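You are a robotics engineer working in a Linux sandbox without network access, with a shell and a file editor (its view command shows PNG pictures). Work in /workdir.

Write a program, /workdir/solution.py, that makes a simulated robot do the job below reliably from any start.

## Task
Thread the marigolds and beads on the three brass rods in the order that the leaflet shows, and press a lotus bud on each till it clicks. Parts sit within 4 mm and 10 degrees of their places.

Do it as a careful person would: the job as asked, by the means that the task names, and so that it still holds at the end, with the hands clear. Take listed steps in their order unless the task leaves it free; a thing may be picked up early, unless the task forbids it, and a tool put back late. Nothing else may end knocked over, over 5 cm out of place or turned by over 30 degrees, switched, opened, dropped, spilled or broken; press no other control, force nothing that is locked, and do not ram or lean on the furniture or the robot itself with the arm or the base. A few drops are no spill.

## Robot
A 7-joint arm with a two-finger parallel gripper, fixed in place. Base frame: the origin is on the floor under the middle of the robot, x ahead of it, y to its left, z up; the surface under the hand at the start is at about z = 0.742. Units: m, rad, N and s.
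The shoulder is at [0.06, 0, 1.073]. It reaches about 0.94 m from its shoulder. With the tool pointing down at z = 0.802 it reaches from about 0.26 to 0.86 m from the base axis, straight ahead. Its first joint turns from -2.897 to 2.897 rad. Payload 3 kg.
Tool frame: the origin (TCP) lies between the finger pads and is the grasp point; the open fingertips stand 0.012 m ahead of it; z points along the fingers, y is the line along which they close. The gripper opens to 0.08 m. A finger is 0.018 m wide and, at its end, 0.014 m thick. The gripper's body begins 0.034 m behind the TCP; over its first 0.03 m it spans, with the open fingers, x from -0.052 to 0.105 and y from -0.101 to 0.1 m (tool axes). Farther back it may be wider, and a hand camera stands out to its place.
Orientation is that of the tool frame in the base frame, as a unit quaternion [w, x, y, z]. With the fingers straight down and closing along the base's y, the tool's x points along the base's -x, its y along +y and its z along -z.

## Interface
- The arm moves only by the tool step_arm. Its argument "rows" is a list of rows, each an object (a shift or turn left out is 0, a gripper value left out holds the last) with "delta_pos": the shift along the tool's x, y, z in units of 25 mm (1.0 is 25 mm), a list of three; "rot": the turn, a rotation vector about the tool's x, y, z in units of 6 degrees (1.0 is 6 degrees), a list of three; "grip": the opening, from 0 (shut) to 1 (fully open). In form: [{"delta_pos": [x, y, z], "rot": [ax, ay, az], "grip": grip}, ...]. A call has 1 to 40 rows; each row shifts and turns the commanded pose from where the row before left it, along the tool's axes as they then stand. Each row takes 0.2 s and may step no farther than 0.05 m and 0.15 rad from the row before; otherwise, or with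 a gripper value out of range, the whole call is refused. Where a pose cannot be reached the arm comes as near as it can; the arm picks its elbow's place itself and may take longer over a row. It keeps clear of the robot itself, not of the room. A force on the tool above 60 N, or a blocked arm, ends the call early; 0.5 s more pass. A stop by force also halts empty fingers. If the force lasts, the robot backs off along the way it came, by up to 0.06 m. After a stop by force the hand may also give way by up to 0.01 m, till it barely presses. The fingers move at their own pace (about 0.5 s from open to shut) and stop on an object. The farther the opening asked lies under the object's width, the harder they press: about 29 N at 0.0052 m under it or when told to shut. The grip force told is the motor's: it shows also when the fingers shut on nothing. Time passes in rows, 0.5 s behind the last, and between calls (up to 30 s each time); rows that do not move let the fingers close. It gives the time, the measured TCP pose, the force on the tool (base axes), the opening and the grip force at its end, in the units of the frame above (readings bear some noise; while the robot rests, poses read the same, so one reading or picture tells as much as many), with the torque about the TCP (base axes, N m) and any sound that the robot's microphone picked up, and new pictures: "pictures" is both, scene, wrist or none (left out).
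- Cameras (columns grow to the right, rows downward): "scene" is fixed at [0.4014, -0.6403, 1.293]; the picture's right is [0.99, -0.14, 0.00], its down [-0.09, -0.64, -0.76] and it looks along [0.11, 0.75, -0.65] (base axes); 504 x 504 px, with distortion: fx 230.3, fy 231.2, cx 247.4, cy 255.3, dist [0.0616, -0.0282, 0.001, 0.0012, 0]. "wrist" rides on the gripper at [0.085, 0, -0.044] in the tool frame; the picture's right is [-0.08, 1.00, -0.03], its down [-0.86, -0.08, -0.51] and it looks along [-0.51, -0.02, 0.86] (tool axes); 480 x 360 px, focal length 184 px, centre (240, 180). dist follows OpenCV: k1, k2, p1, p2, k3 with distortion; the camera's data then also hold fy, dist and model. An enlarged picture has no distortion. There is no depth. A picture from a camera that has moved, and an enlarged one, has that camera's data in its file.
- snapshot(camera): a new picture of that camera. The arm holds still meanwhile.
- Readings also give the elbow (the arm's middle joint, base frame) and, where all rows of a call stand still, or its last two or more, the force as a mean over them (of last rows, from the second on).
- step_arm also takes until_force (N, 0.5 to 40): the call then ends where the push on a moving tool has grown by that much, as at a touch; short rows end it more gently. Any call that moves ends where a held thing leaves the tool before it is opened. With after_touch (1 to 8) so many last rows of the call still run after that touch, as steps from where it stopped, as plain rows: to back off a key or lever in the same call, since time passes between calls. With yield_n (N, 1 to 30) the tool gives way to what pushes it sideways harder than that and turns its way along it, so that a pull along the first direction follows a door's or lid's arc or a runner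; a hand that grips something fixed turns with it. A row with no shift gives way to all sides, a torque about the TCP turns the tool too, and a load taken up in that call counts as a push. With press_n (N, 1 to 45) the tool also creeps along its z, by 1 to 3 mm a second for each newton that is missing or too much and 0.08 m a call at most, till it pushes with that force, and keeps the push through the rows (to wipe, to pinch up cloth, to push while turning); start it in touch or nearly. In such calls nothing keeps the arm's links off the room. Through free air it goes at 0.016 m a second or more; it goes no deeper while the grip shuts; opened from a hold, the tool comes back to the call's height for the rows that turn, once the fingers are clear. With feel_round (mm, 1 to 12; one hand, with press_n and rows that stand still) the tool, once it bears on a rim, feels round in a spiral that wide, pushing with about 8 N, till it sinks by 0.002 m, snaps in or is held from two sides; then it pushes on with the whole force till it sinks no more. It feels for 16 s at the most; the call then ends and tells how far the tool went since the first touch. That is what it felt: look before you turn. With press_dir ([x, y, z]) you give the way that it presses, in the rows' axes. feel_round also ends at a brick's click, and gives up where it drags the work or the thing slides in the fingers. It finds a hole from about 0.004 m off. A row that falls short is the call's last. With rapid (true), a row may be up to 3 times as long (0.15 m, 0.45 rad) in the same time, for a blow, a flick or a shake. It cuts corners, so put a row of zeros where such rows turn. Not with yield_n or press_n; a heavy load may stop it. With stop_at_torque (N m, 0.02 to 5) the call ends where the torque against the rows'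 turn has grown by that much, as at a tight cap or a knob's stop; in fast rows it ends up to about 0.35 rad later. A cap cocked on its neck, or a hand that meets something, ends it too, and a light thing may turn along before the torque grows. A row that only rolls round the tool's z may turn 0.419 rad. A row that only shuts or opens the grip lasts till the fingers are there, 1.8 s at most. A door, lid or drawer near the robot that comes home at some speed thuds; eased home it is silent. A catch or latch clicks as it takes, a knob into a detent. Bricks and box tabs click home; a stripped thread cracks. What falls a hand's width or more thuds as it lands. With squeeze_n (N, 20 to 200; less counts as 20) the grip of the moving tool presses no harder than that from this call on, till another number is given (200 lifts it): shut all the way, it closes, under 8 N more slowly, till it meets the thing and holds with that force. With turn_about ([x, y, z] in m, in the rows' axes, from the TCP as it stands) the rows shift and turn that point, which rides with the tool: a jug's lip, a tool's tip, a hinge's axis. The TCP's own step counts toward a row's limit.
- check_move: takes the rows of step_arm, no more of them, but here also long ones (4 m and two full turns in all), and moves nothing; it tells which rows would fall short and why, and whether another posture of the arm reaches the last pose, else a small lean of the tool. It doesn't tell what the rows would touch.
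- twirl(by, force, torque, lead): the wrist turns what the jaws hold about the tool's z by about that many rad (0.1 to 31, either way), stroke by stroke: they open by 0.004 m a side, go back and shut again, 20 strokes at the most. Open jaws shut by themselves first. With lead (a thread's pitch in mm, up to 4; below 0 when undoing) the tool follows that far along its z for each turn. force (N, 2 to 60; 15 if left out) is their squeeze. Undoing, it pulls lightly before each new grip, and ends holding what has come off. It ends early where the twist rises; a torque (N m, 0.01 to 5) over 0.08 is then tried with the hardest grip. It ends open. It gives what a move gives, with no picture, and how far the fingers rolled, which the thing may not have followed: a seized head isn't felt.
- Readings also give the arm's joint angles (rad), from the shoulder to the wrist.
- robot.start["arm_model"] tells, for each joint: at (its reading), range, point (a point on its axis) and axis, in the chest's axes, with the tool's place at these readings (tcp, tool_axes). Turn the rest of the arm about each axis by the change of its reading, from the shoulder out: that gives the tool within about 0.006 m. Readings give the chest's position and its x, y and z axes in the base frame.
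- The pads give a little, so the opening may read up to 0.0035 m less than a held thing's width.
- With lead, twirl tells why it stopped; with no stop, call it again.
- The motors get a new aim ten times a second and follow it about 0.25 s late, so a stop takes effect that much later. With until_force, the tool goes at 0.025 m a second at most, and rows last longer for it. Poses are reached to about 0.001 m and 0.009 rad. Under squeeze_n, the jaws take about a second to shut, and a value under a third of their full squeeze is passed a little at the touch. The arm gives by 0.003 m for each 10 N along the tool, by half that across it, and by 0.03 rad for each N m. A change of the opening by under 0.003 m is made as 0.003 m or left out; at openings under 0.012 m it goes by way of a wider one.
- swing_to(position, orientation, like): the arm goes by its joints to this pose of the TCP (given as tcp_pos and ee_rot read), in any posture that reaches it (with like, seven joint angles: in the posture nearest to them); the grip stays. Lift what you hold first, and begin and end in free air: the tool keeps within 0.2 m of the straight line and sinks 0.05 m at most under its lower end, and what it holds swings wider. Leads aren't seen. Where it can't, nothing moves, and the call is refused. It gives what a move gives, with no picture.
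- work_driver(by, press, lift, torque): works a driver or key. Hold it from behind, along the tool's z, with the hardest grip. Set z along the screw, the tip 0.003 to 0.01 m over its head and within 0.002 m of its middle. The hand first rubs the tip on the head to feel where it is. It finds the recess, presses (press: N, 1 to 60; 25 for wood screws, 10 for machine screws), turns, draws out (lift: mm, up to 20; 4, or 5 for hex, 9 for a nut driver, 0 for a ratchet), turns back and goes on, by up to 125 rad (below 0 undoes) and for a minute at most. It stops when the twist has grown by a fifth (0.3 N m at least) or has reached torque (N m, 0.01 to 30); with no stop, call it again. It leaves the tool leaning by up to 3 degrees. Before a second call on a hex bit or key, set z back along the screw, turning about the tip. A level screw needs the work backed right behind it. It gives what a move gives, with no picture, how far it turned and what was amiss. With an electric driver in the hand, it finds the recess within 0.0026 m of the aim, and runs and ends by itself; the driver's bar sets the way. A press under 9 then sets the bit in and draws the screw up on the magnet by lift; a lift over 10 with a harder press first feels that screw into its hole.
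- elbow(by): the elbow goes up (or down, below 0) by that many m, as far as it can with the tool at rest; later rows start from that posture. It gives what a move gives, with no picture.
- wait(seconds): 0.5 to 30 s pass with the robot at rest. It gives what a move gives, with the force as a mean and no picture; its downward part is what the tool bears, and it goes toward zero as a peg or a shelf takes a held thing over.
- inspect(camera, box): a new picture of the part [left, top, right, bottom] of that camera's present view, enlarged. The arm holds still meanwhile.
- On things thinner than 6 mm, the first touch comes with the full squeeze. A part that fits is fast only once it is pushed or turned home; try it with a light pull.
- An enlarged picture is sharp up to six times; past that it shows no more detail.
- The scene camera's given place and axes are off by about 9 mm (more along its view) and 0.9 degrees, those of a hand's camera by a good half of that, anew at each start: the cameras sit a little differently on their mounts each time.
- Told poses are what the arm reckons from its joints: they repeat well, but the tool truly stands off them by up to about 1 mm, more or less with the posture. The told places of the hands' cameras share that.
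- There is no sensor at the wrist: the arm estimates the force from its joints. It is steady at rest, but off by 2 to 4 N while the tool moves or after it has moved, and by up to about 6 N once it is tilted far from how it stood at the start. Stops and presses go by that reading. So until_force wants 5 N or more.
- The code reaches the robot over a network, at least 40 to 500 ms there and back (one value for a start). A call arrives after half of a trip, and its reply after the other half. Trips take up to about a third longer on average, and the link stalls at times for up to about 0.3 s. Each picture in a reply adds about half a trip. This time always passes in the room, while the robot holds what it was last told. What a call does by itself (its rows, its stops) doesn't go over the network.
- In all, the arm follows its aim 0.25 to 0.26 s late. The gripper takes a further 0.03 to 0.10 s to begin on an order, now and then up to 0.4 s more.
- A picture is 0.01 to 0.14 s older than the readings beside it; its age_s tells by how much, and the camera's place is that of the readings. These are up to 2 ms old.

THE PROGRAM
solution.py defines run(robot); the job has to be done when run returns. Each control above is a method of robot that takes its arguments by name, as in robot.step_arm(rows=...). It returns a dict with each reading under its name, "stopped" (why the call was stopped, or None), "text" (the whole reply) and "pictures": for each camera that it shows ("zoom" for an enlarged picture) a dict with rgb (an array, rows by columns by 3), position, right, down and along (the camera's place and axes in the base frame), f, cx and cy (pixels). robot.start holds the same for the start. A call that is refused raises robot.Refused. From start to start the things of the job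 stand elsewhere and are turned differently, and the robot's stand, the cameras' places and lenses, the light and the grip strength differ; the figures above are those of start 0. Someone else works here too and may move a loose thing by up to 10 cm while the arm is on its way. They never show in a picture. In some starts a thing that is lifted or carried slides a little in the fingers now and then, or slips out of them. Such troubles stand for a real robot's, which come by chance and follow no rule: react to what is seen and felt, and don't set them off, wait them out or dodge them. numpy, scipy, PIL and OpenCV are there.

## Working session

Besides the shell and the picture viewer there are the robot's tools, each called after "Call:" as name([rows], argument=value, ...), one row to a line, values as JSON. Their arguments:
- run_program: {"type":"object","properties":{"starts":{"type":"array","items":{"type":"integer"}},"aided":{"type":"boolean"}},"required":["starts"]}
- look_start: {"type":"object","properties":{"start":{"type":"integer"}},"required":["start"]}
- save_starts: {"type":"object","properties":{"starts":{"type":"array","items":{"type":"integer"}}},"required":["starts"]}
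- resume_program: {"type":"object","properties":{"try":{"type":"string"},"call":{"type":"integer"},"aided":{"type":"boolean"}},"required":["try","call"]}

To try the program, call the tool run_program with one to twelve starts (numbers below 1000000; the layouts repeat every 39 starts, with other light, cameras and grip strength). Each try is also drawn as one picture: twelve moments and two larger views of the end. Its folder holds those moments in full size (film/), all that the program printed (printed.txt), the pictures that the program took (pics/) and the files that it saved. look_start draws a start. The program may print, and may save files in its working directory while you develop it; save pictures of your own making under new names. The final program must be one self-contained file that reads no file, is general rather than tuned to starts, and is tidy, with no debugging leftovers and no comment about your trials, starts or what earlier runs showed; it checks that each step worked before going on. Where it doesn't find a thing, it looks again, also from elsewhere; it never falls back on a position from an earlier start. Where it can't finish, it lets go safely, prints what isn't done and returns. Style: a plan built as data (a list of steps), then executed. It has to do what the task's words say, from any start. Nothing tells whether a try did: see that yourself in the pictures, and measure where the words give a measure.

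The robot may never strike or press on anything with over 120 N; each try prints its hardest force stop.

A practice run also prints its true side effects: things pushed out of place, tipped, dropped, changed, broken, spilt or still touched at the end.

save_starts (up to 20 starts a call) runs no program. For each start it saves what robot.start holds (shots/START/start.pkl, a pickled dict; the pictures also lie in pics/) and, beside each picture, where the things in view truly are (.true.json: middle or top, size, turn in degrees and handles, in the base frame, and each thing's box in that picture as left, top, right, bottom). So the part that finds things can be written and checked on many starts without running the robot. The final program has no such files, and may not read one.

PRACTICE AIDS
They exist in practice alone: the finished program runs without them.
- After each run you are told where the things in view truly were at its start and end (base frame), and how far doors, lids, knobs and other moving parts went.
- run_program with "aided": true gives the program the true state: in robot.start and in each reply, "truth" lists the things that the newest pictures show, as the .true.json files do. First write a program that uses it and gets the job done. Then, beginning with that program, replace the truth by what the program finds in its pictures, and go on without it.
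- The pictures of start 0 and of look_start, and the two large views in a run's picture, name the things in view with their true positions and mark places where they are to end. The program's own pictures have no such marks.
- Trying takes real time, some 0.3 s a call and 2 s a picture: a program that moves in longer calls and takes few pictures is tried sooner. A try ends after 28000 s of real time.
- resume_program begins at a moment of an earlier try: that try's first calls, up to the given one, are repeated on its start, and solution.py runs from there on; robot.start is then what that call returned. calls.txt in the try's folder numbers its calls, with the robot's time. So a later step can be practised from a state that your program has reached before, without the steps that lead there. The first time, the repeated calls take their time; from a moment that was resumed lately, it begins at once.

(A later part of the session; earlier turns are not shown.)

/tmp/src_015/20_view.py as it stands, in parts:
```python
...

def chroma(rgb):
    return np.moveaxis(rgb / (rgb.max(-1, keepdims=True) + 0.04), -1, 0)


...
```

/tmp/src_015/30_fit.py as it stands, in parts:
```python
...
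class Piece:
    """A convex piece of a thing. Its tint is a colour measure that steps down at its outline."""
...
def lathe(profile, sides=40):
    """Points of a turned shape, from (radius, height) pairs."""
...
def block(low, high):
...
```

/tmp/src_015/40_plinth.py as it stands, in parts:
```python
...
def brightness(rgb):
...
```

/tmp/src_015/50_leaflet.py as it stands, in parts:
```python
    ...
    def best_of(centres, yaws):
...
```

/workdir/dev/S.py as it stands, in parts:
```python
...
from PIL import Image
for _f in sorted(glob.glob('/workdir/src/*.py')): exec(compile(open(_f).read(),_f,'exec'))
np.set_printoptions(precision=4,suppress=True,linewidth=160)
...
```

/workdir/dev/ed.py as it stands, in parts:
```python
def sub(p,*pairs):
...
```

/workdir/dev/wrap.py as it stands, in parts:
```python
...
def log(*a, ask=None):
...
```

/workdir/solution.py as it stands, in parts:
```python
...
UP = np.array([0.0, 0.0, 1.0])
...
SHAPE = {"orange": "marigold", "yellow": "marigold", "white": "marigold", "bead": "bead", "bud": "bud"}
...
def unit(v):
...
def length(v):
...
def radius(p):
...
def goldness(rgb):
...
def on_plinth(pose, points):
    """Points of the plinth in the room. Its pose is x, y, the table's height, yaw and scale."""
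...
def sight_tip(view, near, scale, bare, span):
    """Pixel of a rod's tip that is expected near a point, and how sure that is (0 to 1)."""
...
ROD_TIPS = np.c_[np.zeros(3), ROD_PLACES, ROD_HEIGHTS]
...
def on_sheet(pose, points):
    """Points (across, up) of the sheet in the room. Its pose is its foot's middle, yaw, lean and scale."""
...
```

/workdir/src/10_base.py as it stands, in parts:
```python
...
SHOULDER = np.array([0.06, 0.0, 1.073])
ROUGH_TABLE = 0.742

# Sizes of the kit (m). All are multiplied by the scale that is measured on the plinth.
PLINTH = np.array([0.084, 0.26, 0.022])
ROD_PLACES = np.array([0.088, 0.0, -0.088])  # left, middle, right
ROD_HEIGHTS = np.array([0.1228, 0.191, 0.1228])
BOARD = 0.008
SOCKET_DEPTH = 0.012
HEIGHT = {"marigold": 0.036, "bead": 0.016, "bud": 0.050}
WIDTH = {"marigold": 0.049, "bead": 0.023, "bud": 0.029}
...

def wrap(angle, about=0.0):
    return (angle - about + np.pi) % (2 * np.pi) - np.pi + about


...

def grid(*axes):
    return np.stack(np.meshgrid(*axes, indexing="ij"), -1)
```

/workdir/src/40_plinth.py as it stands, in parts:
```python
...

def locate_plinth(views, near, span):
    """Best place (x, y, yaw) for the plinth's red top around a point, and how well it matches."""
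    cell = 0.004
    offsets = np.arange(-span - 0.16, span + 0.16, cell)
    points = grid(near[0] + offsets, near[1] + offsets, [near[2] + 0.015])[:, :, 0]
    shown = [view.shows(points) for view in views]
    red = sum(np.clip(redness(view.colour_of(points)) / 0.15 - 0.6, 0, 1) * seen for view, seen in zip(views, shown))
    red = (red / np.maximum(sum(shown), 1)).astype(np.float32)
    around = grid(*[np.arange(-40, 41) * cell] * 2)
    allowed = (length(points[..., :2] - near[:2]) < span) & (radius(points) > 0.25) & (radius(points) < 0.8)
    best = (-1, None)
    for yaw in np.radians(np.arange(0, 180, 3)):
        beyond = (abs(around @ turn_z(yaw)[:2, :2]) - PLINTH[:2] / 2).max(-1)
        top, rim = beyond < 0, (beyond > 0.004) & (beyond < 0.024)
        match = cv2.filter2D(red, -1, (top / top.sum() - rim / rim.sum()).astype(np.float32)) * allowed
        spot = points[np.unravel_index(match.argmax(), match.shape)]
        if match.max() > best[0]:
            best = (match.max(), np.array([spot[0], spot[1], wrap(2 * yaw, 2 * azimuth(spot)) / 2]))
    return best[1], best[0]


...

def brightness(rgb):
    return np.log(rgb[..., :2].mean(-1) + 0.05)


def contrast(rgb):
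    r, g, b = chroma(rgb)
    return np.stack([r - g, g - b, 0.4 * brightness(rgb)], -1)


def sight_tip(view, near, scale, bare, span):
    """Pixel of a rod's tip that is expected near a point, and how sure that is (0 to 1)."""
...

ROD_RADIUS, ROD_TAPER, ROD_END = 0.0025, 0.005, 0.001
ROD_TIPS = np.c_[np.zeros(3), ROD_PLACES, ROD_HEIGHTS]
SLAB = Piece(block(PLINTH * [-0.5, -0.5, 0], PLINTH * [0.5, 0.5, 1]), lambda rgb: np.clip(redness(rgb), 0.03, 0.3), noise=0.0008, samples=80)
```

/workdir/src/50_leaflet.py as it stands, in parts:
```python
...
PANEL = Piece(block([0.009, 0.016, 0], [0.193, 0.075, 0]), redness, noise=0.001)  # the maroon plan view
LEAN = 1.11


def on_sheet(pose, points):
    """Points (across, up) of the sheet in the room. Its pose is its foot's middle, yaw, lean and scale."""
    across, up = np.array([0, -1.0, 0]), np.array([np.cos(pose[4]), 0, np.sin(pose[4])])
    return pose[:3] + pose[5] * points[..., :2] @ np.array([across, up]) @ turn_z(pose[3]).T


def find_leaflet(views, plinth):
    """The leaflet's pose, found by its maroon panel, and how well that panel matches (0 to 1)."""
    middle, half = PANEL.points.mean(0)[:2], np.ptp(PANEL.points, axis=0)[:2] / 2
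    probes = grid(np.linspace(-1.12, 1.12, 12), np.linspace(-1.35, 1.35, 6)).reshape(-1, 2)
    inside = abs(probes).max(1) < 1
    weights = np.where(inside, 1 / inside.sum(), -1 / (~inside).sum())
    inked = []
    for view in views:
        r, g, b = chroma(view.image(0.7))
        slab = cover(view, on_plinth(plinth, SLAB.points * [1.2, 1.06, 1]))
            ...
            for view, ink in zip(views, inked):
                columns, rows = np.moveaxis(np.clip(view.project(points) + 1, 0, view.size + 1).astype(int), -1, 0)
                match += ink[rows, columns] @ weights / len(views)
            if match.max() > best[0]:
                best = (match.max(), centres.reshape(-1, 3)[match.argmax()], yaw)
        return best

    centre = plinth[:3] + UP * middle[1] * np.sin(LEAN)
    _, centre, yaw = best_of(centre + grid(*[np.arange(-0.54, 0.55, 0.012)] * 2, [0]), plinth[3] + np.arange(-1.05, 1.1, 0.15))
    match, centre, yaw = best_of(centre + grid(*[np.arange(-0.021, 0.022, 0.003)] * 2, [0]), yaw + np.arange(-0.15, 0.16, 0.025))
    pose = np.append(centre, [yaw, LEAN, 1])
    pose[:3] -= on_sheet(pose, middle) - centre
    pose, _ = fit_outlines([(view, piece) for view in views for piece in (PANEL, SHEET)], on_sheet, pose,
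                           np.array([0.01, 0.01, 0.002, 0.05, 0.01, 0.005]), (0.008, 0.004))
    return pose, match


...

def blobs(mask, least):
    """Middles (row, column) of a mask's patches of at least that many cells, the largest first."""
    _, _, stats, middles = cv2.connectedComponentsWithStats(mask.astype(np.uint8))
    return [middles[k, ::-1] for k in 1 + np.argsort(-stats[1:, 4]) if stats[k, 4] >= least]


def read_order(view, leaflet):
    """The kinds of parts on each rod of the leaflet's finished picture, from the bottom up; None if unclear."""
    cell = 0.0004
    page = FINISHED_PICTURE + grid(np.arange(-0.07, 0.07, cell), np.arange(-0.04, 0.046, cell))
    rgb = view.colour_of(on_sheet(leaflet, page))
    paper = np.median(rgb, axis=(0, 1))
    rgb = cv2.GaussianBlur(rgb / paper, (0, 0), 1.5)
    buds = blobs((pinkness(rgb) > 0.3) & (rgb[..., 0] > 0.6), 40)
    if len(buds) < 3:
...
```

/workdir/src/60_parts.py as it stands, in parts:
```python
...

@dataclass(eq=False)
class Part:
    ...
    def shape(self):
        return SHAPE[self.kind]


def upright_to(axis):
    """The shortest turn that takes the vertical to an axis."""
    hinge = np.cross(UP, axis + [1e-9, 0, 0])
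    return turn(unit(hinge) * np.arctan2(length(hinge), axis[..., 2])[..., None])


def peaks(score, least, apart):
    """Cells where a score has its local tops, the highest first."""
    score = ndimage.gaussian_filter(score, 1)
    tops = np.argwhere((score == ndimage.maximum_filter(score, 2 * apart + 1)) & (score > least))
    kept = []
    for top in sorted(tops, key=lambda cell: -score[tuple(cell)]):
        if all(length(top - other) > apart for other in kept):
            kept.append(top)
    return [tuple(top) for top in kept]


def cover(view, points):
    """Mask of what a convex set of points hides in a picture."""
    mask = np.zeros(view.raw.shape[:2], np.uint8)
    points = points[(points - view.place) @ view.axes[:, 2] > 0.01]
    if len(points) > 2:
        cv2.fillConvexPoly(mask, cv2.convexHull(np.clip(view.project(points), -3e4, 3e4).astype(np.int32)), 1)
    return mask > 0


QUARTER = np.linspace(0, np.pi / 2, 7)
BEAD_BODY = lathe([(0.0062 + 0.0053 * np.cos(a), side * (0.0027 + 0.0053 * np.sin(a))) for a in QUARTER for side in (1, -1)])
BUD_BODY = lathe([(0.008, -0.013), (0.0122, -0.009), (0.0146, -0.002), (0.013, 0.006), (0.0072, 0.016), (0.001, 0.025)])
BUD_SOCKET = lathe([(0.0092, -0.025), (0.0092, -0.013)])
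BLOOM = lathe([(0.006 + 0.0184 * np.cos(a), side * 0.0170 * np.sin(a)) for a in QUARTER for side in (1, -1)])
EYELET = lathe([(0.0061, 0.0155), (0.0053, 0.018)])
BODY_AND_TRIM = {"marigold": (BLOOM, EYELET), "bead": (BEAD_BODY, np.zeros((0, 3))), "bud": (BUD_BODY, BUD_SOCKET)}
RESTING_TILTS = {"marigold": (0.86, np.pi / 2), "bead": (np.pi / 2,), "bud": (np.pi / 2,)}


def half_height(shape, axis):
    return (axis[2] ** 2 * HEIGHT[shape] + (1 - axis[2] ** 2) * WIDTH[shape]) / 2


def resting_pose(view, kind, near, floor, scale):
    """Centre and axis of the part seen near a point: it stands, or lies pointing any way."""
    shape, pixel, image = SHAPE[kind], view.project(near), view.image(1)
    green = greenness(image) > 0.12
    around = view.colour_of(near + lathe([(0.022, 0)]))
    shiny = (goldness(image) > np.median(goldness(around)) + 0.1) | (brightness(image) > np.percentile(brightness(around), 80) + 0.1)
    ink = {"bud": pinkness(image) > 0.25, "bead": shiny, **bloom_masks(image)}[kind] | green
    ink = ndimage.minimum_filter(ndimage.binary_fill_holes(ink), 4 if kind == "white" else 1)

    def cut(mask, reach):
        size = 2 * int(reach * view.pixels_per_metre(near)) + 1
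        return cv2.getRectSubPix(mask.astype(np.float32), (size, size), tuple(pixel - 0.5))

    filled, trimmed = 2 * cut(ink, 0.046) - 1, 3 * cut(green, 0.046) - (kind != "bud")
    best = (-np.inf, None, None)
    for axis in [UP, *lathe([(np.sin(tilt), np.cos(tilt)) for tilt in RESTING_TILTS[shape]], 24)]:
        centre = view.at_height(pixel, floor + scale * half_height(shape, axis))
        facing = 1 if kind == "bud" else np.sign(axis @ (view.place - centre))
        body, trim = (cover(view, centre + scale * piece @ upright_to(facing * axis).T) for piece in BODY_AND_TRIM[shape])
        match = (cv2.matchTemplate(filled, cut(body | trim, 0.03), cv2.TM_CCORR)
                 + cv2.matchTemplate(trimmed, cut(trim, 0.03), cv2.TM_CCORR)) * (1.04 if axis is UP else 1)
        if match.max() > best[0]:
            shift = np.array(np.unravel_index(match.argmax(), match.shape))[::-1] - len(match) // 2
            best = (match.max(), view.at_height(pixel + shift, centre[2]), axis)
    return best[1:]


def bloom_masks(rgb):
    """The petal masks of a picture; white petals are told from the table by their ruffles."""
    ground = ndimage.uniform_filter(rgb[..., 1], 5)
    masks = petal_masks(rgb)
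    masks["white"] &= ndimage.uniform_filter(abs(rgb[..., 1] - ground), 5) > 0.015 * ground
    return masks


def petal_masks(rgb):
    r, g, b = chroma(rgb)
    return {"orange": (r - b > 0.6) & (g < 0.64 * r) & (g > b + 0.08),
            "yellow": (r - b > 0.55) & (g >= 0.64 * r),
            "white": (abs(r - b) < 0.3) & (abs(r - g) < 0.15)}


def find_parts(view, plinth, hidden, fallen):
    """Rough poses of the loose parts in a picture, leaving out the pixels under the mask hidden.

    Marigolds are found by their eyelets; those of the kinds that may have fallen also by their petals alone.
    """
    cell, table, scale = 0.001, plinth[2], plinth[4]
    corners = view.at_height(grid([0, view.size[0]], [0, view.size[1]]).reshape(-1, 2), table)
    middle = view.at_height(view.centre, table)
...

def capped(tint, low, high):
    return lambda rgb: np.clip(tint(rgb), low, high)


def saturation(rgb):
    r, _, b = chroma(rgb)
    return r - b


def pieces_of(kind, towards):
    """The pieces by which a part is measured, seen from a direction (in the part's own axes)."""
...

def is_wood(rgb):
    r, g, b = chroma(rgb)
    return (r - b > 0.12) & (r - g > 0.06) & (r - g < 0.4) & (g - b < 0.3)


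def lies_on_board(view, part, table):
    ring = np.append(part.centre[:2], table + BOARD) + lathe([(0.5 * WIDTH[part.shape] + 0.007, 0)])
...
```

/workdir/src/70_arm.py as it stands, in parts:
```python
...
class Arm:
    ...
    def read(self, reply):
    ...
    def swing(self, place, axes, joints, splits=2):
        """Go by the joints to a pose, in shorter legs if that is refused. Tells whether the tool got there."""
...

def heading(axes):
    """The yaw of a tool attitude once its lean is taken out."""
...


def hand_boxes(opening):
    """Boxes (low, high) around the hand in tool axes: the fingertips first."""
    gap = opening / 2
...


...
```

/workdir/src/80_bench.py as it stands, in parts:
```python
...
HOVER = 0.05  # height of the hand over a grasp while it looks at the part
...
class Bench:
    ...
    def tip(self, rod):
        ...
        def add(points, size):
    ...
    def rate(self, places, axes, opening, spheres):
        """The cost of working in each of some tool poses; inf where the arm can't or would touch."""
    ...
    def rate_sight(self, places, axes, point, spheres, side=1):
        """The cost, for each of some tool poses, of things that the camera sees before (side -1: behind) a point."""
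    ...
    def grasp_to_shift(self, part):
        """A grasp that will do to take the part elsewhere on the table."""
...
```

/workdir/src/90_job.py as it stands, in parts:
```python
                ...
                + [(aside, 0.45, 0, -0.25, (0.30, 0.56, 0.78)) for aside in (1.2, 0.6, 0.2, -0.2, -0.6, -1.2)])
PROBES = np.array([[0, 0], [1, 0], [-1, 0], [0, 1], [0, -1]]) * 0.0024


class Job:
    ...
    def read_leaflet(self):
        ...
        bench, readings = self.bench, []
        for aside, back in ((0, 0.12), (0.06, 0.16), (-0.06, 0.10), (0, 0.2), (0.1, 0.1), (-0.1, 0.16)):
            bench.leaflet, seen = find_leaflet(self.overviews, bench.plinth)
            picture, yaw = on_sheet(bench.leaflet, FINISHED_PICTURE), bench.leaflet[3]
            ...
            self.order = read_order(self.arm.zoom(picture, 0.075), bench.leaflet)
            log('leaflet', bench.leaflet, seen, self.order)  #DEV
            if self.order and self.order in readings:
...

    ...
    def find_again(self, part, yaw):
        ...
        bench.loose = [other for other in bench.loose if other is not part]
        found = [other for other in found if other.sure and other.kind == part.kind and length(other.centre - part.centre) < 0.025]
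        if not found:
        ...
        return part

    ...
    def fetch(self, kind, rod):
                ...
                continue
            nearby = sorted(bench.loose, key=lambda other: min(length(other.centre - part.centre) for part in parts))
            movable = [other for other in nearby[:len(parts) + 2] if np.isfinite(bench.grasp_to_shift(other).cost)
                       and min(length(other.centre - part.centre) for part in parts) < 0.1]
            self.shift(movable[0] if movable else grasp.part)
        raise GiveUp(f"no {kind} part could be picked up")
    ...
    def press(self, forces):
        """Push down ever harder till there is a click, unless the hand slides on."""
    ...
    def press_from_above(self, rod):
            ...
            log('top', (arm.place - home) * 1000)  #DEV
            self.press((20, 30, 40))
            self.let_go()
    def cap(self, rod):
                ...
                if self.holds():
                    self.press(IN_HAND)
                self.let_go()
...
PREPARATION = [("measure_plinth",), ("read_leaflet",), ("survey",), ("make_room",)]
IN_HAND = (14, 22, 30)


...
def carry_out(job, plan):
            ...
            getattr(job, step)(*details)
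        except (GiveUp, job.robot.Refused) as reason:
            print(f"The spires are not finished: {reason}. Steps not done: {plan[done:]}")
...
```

View /workdir/view/leaf_3.png

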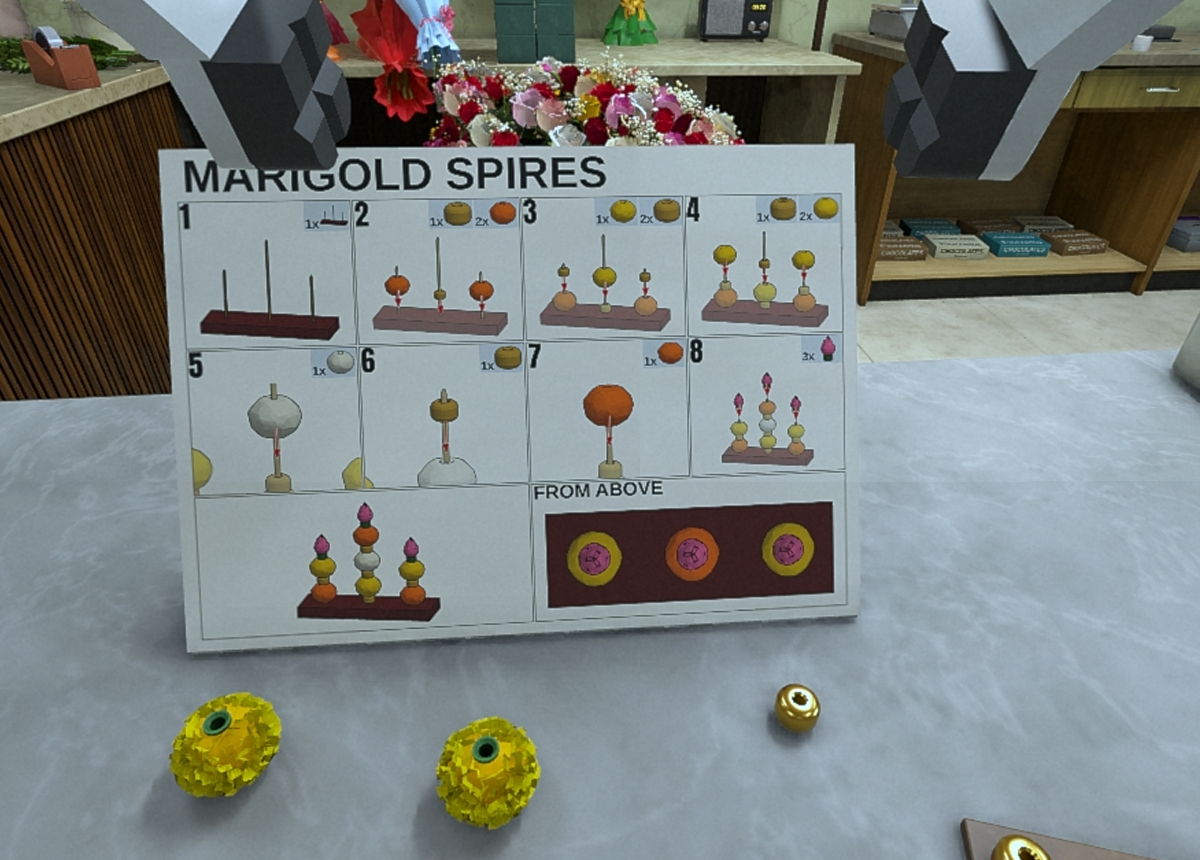

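```bash
cd /workdir/dev && cp -r ../src /tmp/src_before_tidy && python - <<'E'
from ed import *
BR='''def brightness(rgb):
    return np.log(rgb[..., :2].mean(-1) + 0.05)


def contrast(rgb):
    r, g, b = chroma(rgb)
    return np.stack([r - g, g - b, 0.4 * brightness(rgb)], -1)


'''
CAP='''def capped(tint, low, high):
    return lambda rgb: np.clip(tint(rgb), low, high)


def saturation(rgb):
    r, _, b = chroma(rgb)
    return r - b


'''
WOOD='''def is_wood(rgb):
    r, g, b = chroma(rgb)
    return (r - b > 0.12) & (r - g > 0.06) & (r - g < 0.4) & (g - b < 0.3)


'''
s=open('/workdir/src/60_parts.py').read()
def cut(a,b): return s[s.index(a):s.index(b)]
BLOOMM=cut('def bloom_masks','def petal_masks'); PETAL=cut('def petal_masks','def find_parts')
UPR=cut('def upright_to','def peaks'); PEAKS=cut('def peaks','def cover'); COVER=cut('def cover','QUARTER =')
CONST=cut('QUARTER =','def half_height')
sub('60_parts.py',CAP,'',WOOD,'',BLOOMM,'',PETAL,'',UPR,'',PEAKS,'',COVER,'',CONST,'','@dataclass(eq=False)',
'''QUARTER = np.linspace(0, np.pi / 2, 7)
BEAD_BODY = lathe([(0.0062 + 0.0053 * np.cos(a), end * (0.0027 + 0.0053 * np.sin(a)))
                   for a in QUARTER for end in (1, -1)])
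BUD_BODY = lathe([(0.008, -0.013), (0.0122, -0.009), (0.0146, -0.002), (0.013, 0.006), (0.0072, 0.016), (0.001, 0.025)])
BUD_SOCKET = lathe([(0.0092, -0.025), (0.0092, -0.013)])
BLOOM = lathe([(0.006 + 0.0184 * np.cos(a), end * 0.0170 * np.sin(a)) for a in QUARTER for end in (1, -1)])
EYELET = lathe([(0.0061, 0.0155), (0.0053, 0.018)])
BODY_AND_TRIM = {"marigold": (BLOOM, EYELET), "bead": (BEAD_BODY, np.zeros((0, 3))), "bud": (BUD_BODY, BUD_SOCKET)}
RESTING_TILTS = {"marigold": (0.86, np.pi / 2), "bead": (np.pi / 2,), "bud": (np.pi / 2,)}


@dataclass(eq=False)''')
s=open('/workdir/src/50_leaflet.py').read()
BLOBS=cut('def blobs','def read_order'); INK=cut('INKS =','def blobs')
sub('50_leaflet.py',BLOBS,'',INK,'','LEAN = 1.11\n','''LEAN = 1.11  # of the sheet, up from the table (rad)
FINISHED_PICTURE = np.array([-0.10, 0.05])  # where on the sheet the finished spires are drawn
INKS = {"orange": (0.55, 0.28), "yellow": (0.22, 0.62), "white": (0.02, 0.03), "bead": (0.28, 0.40)}  # r - g, g - b
''')
s=open('/workdir/src/40_plinth.py').read()
sub('40_plinth.py',BR,'',s[s.index('ROD_RADIUS, ROD_TAPER'):],'','def locate_plinth','''SLAB = Piece(block(PLINTH * [-0.5, -0.5, 0], PLINTH * [0.5, 0.5, 1]), capped(redness, 0.03, 0.3), 0.0008, 80)


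def locate_plinth''')
sub('10_base.py','BOARD = 0.008\nSOCKET_DEPTH = 0.012\n','''ROD_TIPS = np.c_[np.zeros(3), ROD_PLACES, ROD_HEIGHTS]
ROD_RADIUS, ROD_TAPER, ROD_END = 0.0025, 0.005, 0.001
BOARD = 0.008  # thickness of the boards that hold parts
SOCKET_DEPTH = 0.012
''','ROUGH_TABLE = 0.742\n','ROUGH_TABLE = 0.742  # serves only until the table has been measured\n','def wrap(',UPR+'def wrap(')
s=open('/workdir/src/70_arm.py').read()
HEAD=cut('def heading','def hand_boxes')
sub('70_arm.py',HEAD,''); sub('10_base.py','def grid(',HEAD+'def grid(')
sub('20_view.py','def chroma(rgb):\n',COVER+PEAKS+BLOBS+'''# ---------------------------------------------------------------- colours

def chroma(rgb):
    """Red, green and blue as shares of the brightest of them."""
''')
open('/workdir/src/20_view.py','a').write(BR+CAP.split('\n\n\n')[1]+'\n\n\n'+CAP.split('\n\n\n')[0]+'\n\n\n'+WOOD+PETAL+BLOOMM)
sub('90_job.py','IN_HAND = (14, 22, 30)\n','','self.press(IN_HAND)','self.press(HELD_PRESSES)','self.press((20, 30, 40))','self.press(FINGER_PRESSES)',
'PROBES = np.array([[0, 0], [1, 0], [-1, 0], [0, 1], [0, -1]]) * 0.0024\n','''PROBES = np.array([[0, 0], [1, 0], [-1, 0], [0, 1], [0, -1]]) * 0.0024  # where around a rod's tip a part is tried
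HELD_PRESSES = (14, 22, 30)  # forces on a bud that is held by its sides (N)
FINGER_PRESSES = (20, 30, 40)  # forces on its top (N)
''','bench.leaflet, seen = find_leaflet','bench.leaflet = find_leaflet','bench.leaflet, seen, self.order','bench.leaflet, self.order',
'except (GiveUp, job.robot.Refused) as reason','except (GiveUp, job.robot.Refused, ValueError, cv2.error) as reason')
sub('50_leaflet.py','found by its maroon panel, and how well that panel matches (0 to 1).','found by its maroon panel.','    return pose, match\n','    return pose\n',
'''        return best

''','''        return best[1:]

''','''    _, centre, yaw = best_of(centre + grid(*[np.arange(-0.54, 0.55, 0.012)] * 2, [0]), plinth[3] + np.arange(-1.05, 1.1, 0.15))
    match, centre, yaw = best_of(centre + grid(*[np.arange(-0.021, 0.022, 0.003)] * 2, [0]), yaw + np.arange(-0.15, 0.16, 0.025))
''','''    coarse, fine = np.arange(-0.54, 0.55, 0.012), np.arange(-0.021, 0.022, 0.003)
    centre, yaw = best_of(centre + grid(coarse, coarse, [0]), plinth[3] + np.arange(-1.05, 1.1, 0.15))
    centre, yaw = best_of(centre + grid(fine, fine, [0]), yaw + np.arange(-0.15, 0.16, 0.025))
''')
import glob
for f in sorted(glob.glob('/workdir/src/*.py')):
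    t=open(f).read().rstrip('\n'); open(f,'w').write(t+('\n' if '90_' in f else '\n\n\n'))
E
cd ..; python -m pyflakes --version; python -m pycodestyle --version; for f in src/*.py; do grep -v '#DEV' $f | awk -v f=$(basename $f) 'length>120{print f": "$0}'; done
```

```text
60_parts.py:     shiny = (goldness(image) > np.median(goldness(around)) + 0.1) | (brightness(image) > np.percentile(brightness(around), 80) + 0.1)
60_parts.py:         body, trim = (cover(view, centre + scale * piece @ upright_to(facing * axis).T) for piece in BODY_AND_TRIM[shape])
60_parts.py:     sightings = [(view, piece) for view in views for piece in pieces_of(part.kind, unit(view.place - part.centre) @ axes)]
70_arm.py:         return np.stack(points, 1), np.stack(hinges, 1), shift + axes @ self.model["tcp"], axes @ self.model["tool_axes"]
70_arm.py:             return splits > 0 and self.swing(spot, tool, halfway, splits - 1) and self.swing(place, axes, joints, splits - 1)
80_bench.py:         mask = cover(view, on_sheet(self.leaflet, grid(np.linspace(-0.215, 0.215, 5), np.linspace(0, 0.3, 5)).reshape(-1, 2)))
80_bench.py:             mask |= cover(view, self.tip(rod) + lathe([(0.005, 0.003), (0.005, -self.scale * (ROD_HEIGHTS[rod] - 0.02))]))
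80_bench.py:         found = [part for part in find_parts(view, self.plinth, hidden, self.fallen) if 0.2 < radius(part.centre) < 0.98]
80_bench.py:             costs[free] = np.where(gaps > 0.0015, strain + 10 * np.exp(-gaps / 0.005) + 2 * np.exp(-gaps / 0.02), np.inf)
80_bench.py:         costs += self.rate(places, axes, opening, spheres) + self.rate_sight(places + HOVER * UP, axes, part.centre, spheres)
90_job.py:             tips = [(view, rod, *sight_tip(view, on_plinth(pose, ROD_TIPS[rod]), pose[4], 0.02, 0.012)) for view, rod in zooms]
90_job.py:                 bench.loose = [other for other in bench.loose if other.sure or length(other.centre - part.centre) > 0.02]
90_job.py:         found = [other for other in found if other.sure and other.kind == part.kind and length(other.centre - part.centre) < 0.025]
python3.13: No module named pyflakes
python3.13: No module named pycodestyle
```

```bash
cd /workdir/dev && python - <<'E'
from ed import *
sub('60_parts.py','''    shiny = (goldness(image) > np.median(goldness(around)) + 0.1) | (brightness(image) > np.percentile(brightness(around), 80) + 0.1)
''','''    shiny = ((goldness(image) > np.median(goldness(around)) + 0.1)
             | (brightness(image) > np.percentile(brightness(around), 80) + 0.1))
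''','''        body, trim = (cover(view, centre + scale * piece @ upright_to(facing * axis).T) for piece in BODY_AND_TRIM[shape])
''','''        axes = upright_to(facing * axis)
        body, trim = (cover(view, centre + scale * piece @ axes.T) for piece in BODY_AND_TRIM[shape])
''','''    sightings = [(view, piece) for view in views for piece in pieces_of(part.kind, unit(view.place - part.centre) @ axes)]
''','''    sightings = [(view, piece) for view in views
                 for piece in pieces_of(part.kind, unit(view.place - part.centre) @ axes)]
''')
sub('70_arm.py','''        return np.stack(points, 1), np.stack(hinges, 1), shift + axes @ self.model["tcp"], axes @ self.model["tool_axes"]
''','''        place, tool = shift + axes @ self.model["tcp"], axes @ self.model["tool_axes"]
        return np.stack(points, 1), np.stack(hinges, 1), place, tool
''','''            return splits > 0 and self.swing(spot, tool, halfway, splits - 1) and self.swing(place, axes, joints, splits - 1)
''','''            return (splits > 0 and self.swing(spot, tool, halfway, splits - 1)
                    and self.swing(place, axes, joints, splits - 1))
''')
sub('80_bench.py','''        mask = cover(view, on_sheet(self.leaflet, grid(np.linspace(-0.215, 0.215, 5), np.linspace(0, 0.3, 5)).reshape(-1, 2)))
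''','''        sheet = grid(np.linspace(-0.215, 0.215, 5), np.linspace(0, 0.3, 5)).reshape(-1, 2)
        mask = cover(view, on_sheet(self.leaflet, sheet))
''','''            mask |= cover(view, self.tip(rod) + lathe([(0.005, 0.003), (0.005, -self.scale * (ROD_HEIGHTS[rod] - 0.02))]))
''','''            shaft = lathe([(0.005, 0.003), (0.005, -self.scale * (ROD_HEIGHTS[rod] - 0.02))])
            mask |= cover(view, self.tip(rod) + shaft)
''','''        found = [part for part in find_parts(view, self.plinth, hidden, self.fallen) if 0.2 < radius(part.centre) < 0.98]
''','''        found = [part for part in find_parts(view, self.plinth, hidden, self.fallen)
                 if 0.18 < radius(part.centre) < 0.98]
''','''            costs[free] = np.where(gaps > 0.0015, strain + 10 * np.exp(-gaps / 0.005) + 2 * np.exp(-gaps / 0.02), np.inf)
''','''            tightness = 10 * np.exp(-gaps / 0.005) + 2 * np.exp(-gaps / 0.02)
            costs[free] = np.where(gaps > 0.0015, strain + tightness, np.inf)
''','''        costs += self.rate(places, axes, opening, spheres) + self.rate_sight(places + HOVER * UP, axes, part.centre, spheres)
''','''        costs += self.rate(places, axes, opening, spheres)
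        costs += self.rate_sight(places + HOVER * UP, axes, part.centre, spheres)
''')
sub('90_job.py','''            tips = [(view, rod, *sight_tip(view, on_plinth(pose, ROD_TIPS[rod]), pose[4], 0.02, 0.012)) for view, rod in zooms]
''','''            tips = [(view, rod, *sight_tip(view, on_plinth(pose, ROD_TIPS[rod]), pose[4], 0.02, 0.012))
                    for view, rod in zooms]
''','''                bench.loose = [other for other in bench.loose if other.sure or length(other.centre - part.centre) > 0.02]
''','''                bench.loose = [other for other in bench.loose if other.sure or other.distance_to(part) > 0.02]
''','''other.kind == part.kind and length(other.centre - part.centre) < 0.025]''','''other.kind == part.kind and other.distance_to(part) < 0.025]''',
'''            nearby = sorted(bench.loose, key=lambda other: min(length(other.centre - part.centre) for part in parts))
            movable = [other for other in nearby[:len(parts) + 2] if np.isfinite(bench.grasp_to_shift(other).cost)
                       and min(length(other.centre - part.centre) for part in parts) < 0.1]
''','''            nearby = sorted(bench.loose, key=lambda other: min(map(other.distance_to, parts)))[:len(parts) + 2]
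            movable = [other for other in nearby if min(map(other.distance_to, parts)) < 0.1
                       and np.isfinite(bench.grasp_to_shift(other).cost)]
''')
sub('60_parts.py','''        return SHAPE[self.kind]
''','''        return SHAPE[self.kind]

    def distance_to(self, other):
        return length(self.centre - other.centre)
''')
E
cat > lint.py <<'E'
import ast,builtins,re
src=open('/workdir/solution.py').read(); t=ast.parse(src)
for i,l in enumerate(src.split('\n')):
    if len(l)>120: print('long',i+1)
loads=[n.id for n in ast.walk(t) if isinstance(n,ast.Name) and isinstance(n.ctx,ast.Load)]
attrs=[n.attr for n in ast.walk(t) if isinstance(n,ast.Attribute) and isinstance(n.ctx,ast.Load)]
strs=[n.value for n in ast.walk(t) if isinstance(n,ast.Constant) and isinstance(n.value,str)]
top=set()
for n in t.body:
    if isinstance(n,(ast.FunctionDef,ast.ClassDef)): top.add(n.name)
    elif isinstance(n,ast.Assign): top|={x.id for y in n.targets for x in ast.walk(y) if isinstance(x,ast.Name)}
    elif isinstance(n,(ast.Import,ast.ImportFrom)): top|={a.asname or a.name for a in n.names}
print('unused top',top-set(loads))
for f in [x for n in t.body for x in (n.body if isinstance(n,ast.ClassDef) else [n]) if isinstance(x,ast.FunctionDef)]:
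    if f.name not in loads+attrs+strs and f.name!='__init__': print('unused def',f.name)
    st={n.id for n in ast.walk(f) if isinstance(n,ast.Name) and isinstance(n.ctx,ast.Store)}|{n.arg for n in ast.walk(f) if isinstance(n,ast.arg)}|{n.name for n in ast.walk(f) if isinstance(n,(ast.FunctionDef,ast.ExceptHandler)) and n is not f and n.name}
    ld={n.id for n in ast.walk(f) if isinstance(n,ast.Name) and isinstance(n.ctx,ast.Load)}
    if st-ld-{'_'}: print('unused in',f.name,st-ld-{'_'})
    if ld-st-top-set(dir(builtins)): print('undefined in',f.name,ld-st-top-set(dir(builtins)))
    if st&top: print('shadow',f.name,st&top)
print('attr never read',{n.attr for n in ast.walk(t) if isinstance(n,ast.Attribute) and isinstance(n.ctx,ast.Store)}-set(attrs))
E
cd ..; dev/mk.sh final; python dev/lint.py; dev/mk.sh
```

```text
1664 solution.py
unused top set()
shadow outline {'run'}
unused in follow_plinth {'match'}
attr never read set()
1730 solution.py
```

```bash
cd /workdir && ls && cat dev/mk.sh && grep -n "run" src/30_fit.py | head -20 && grep -n "match" src/90_job.py
```

```text
dev
pics
runs
shots
solution.py
src
start0
view
#!/bin/bash
cd /workdir
if [ "$1" = final ]; then cat src/*.py | grep -v '#DEV' > solution.py; else cat src/*.py dev/wrap.py > solution.py; echo "$1" >> solution.py; fi
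python -c "import ast;ast.parse(open('solution.py').read())"; wc -l solution.py
29:    run = np.append(0, np.cumsum(length(sides)))
30:    at = np.interp((np.arange(piece.samples) + 0.5) * run[-1] / piece.samples, run, np.arange(len(ring)))
43:            spot, match = locate_plinth([scene, view], polar(home + aside, 0.5, ROUGH_TABLE), 0.65)
44:            if match > 0.4:
152:            spot, match = locate_plinth([view], old[:3], 0.15)
158:            log('follow', match, bench.plinth, tips)  #DEV
```

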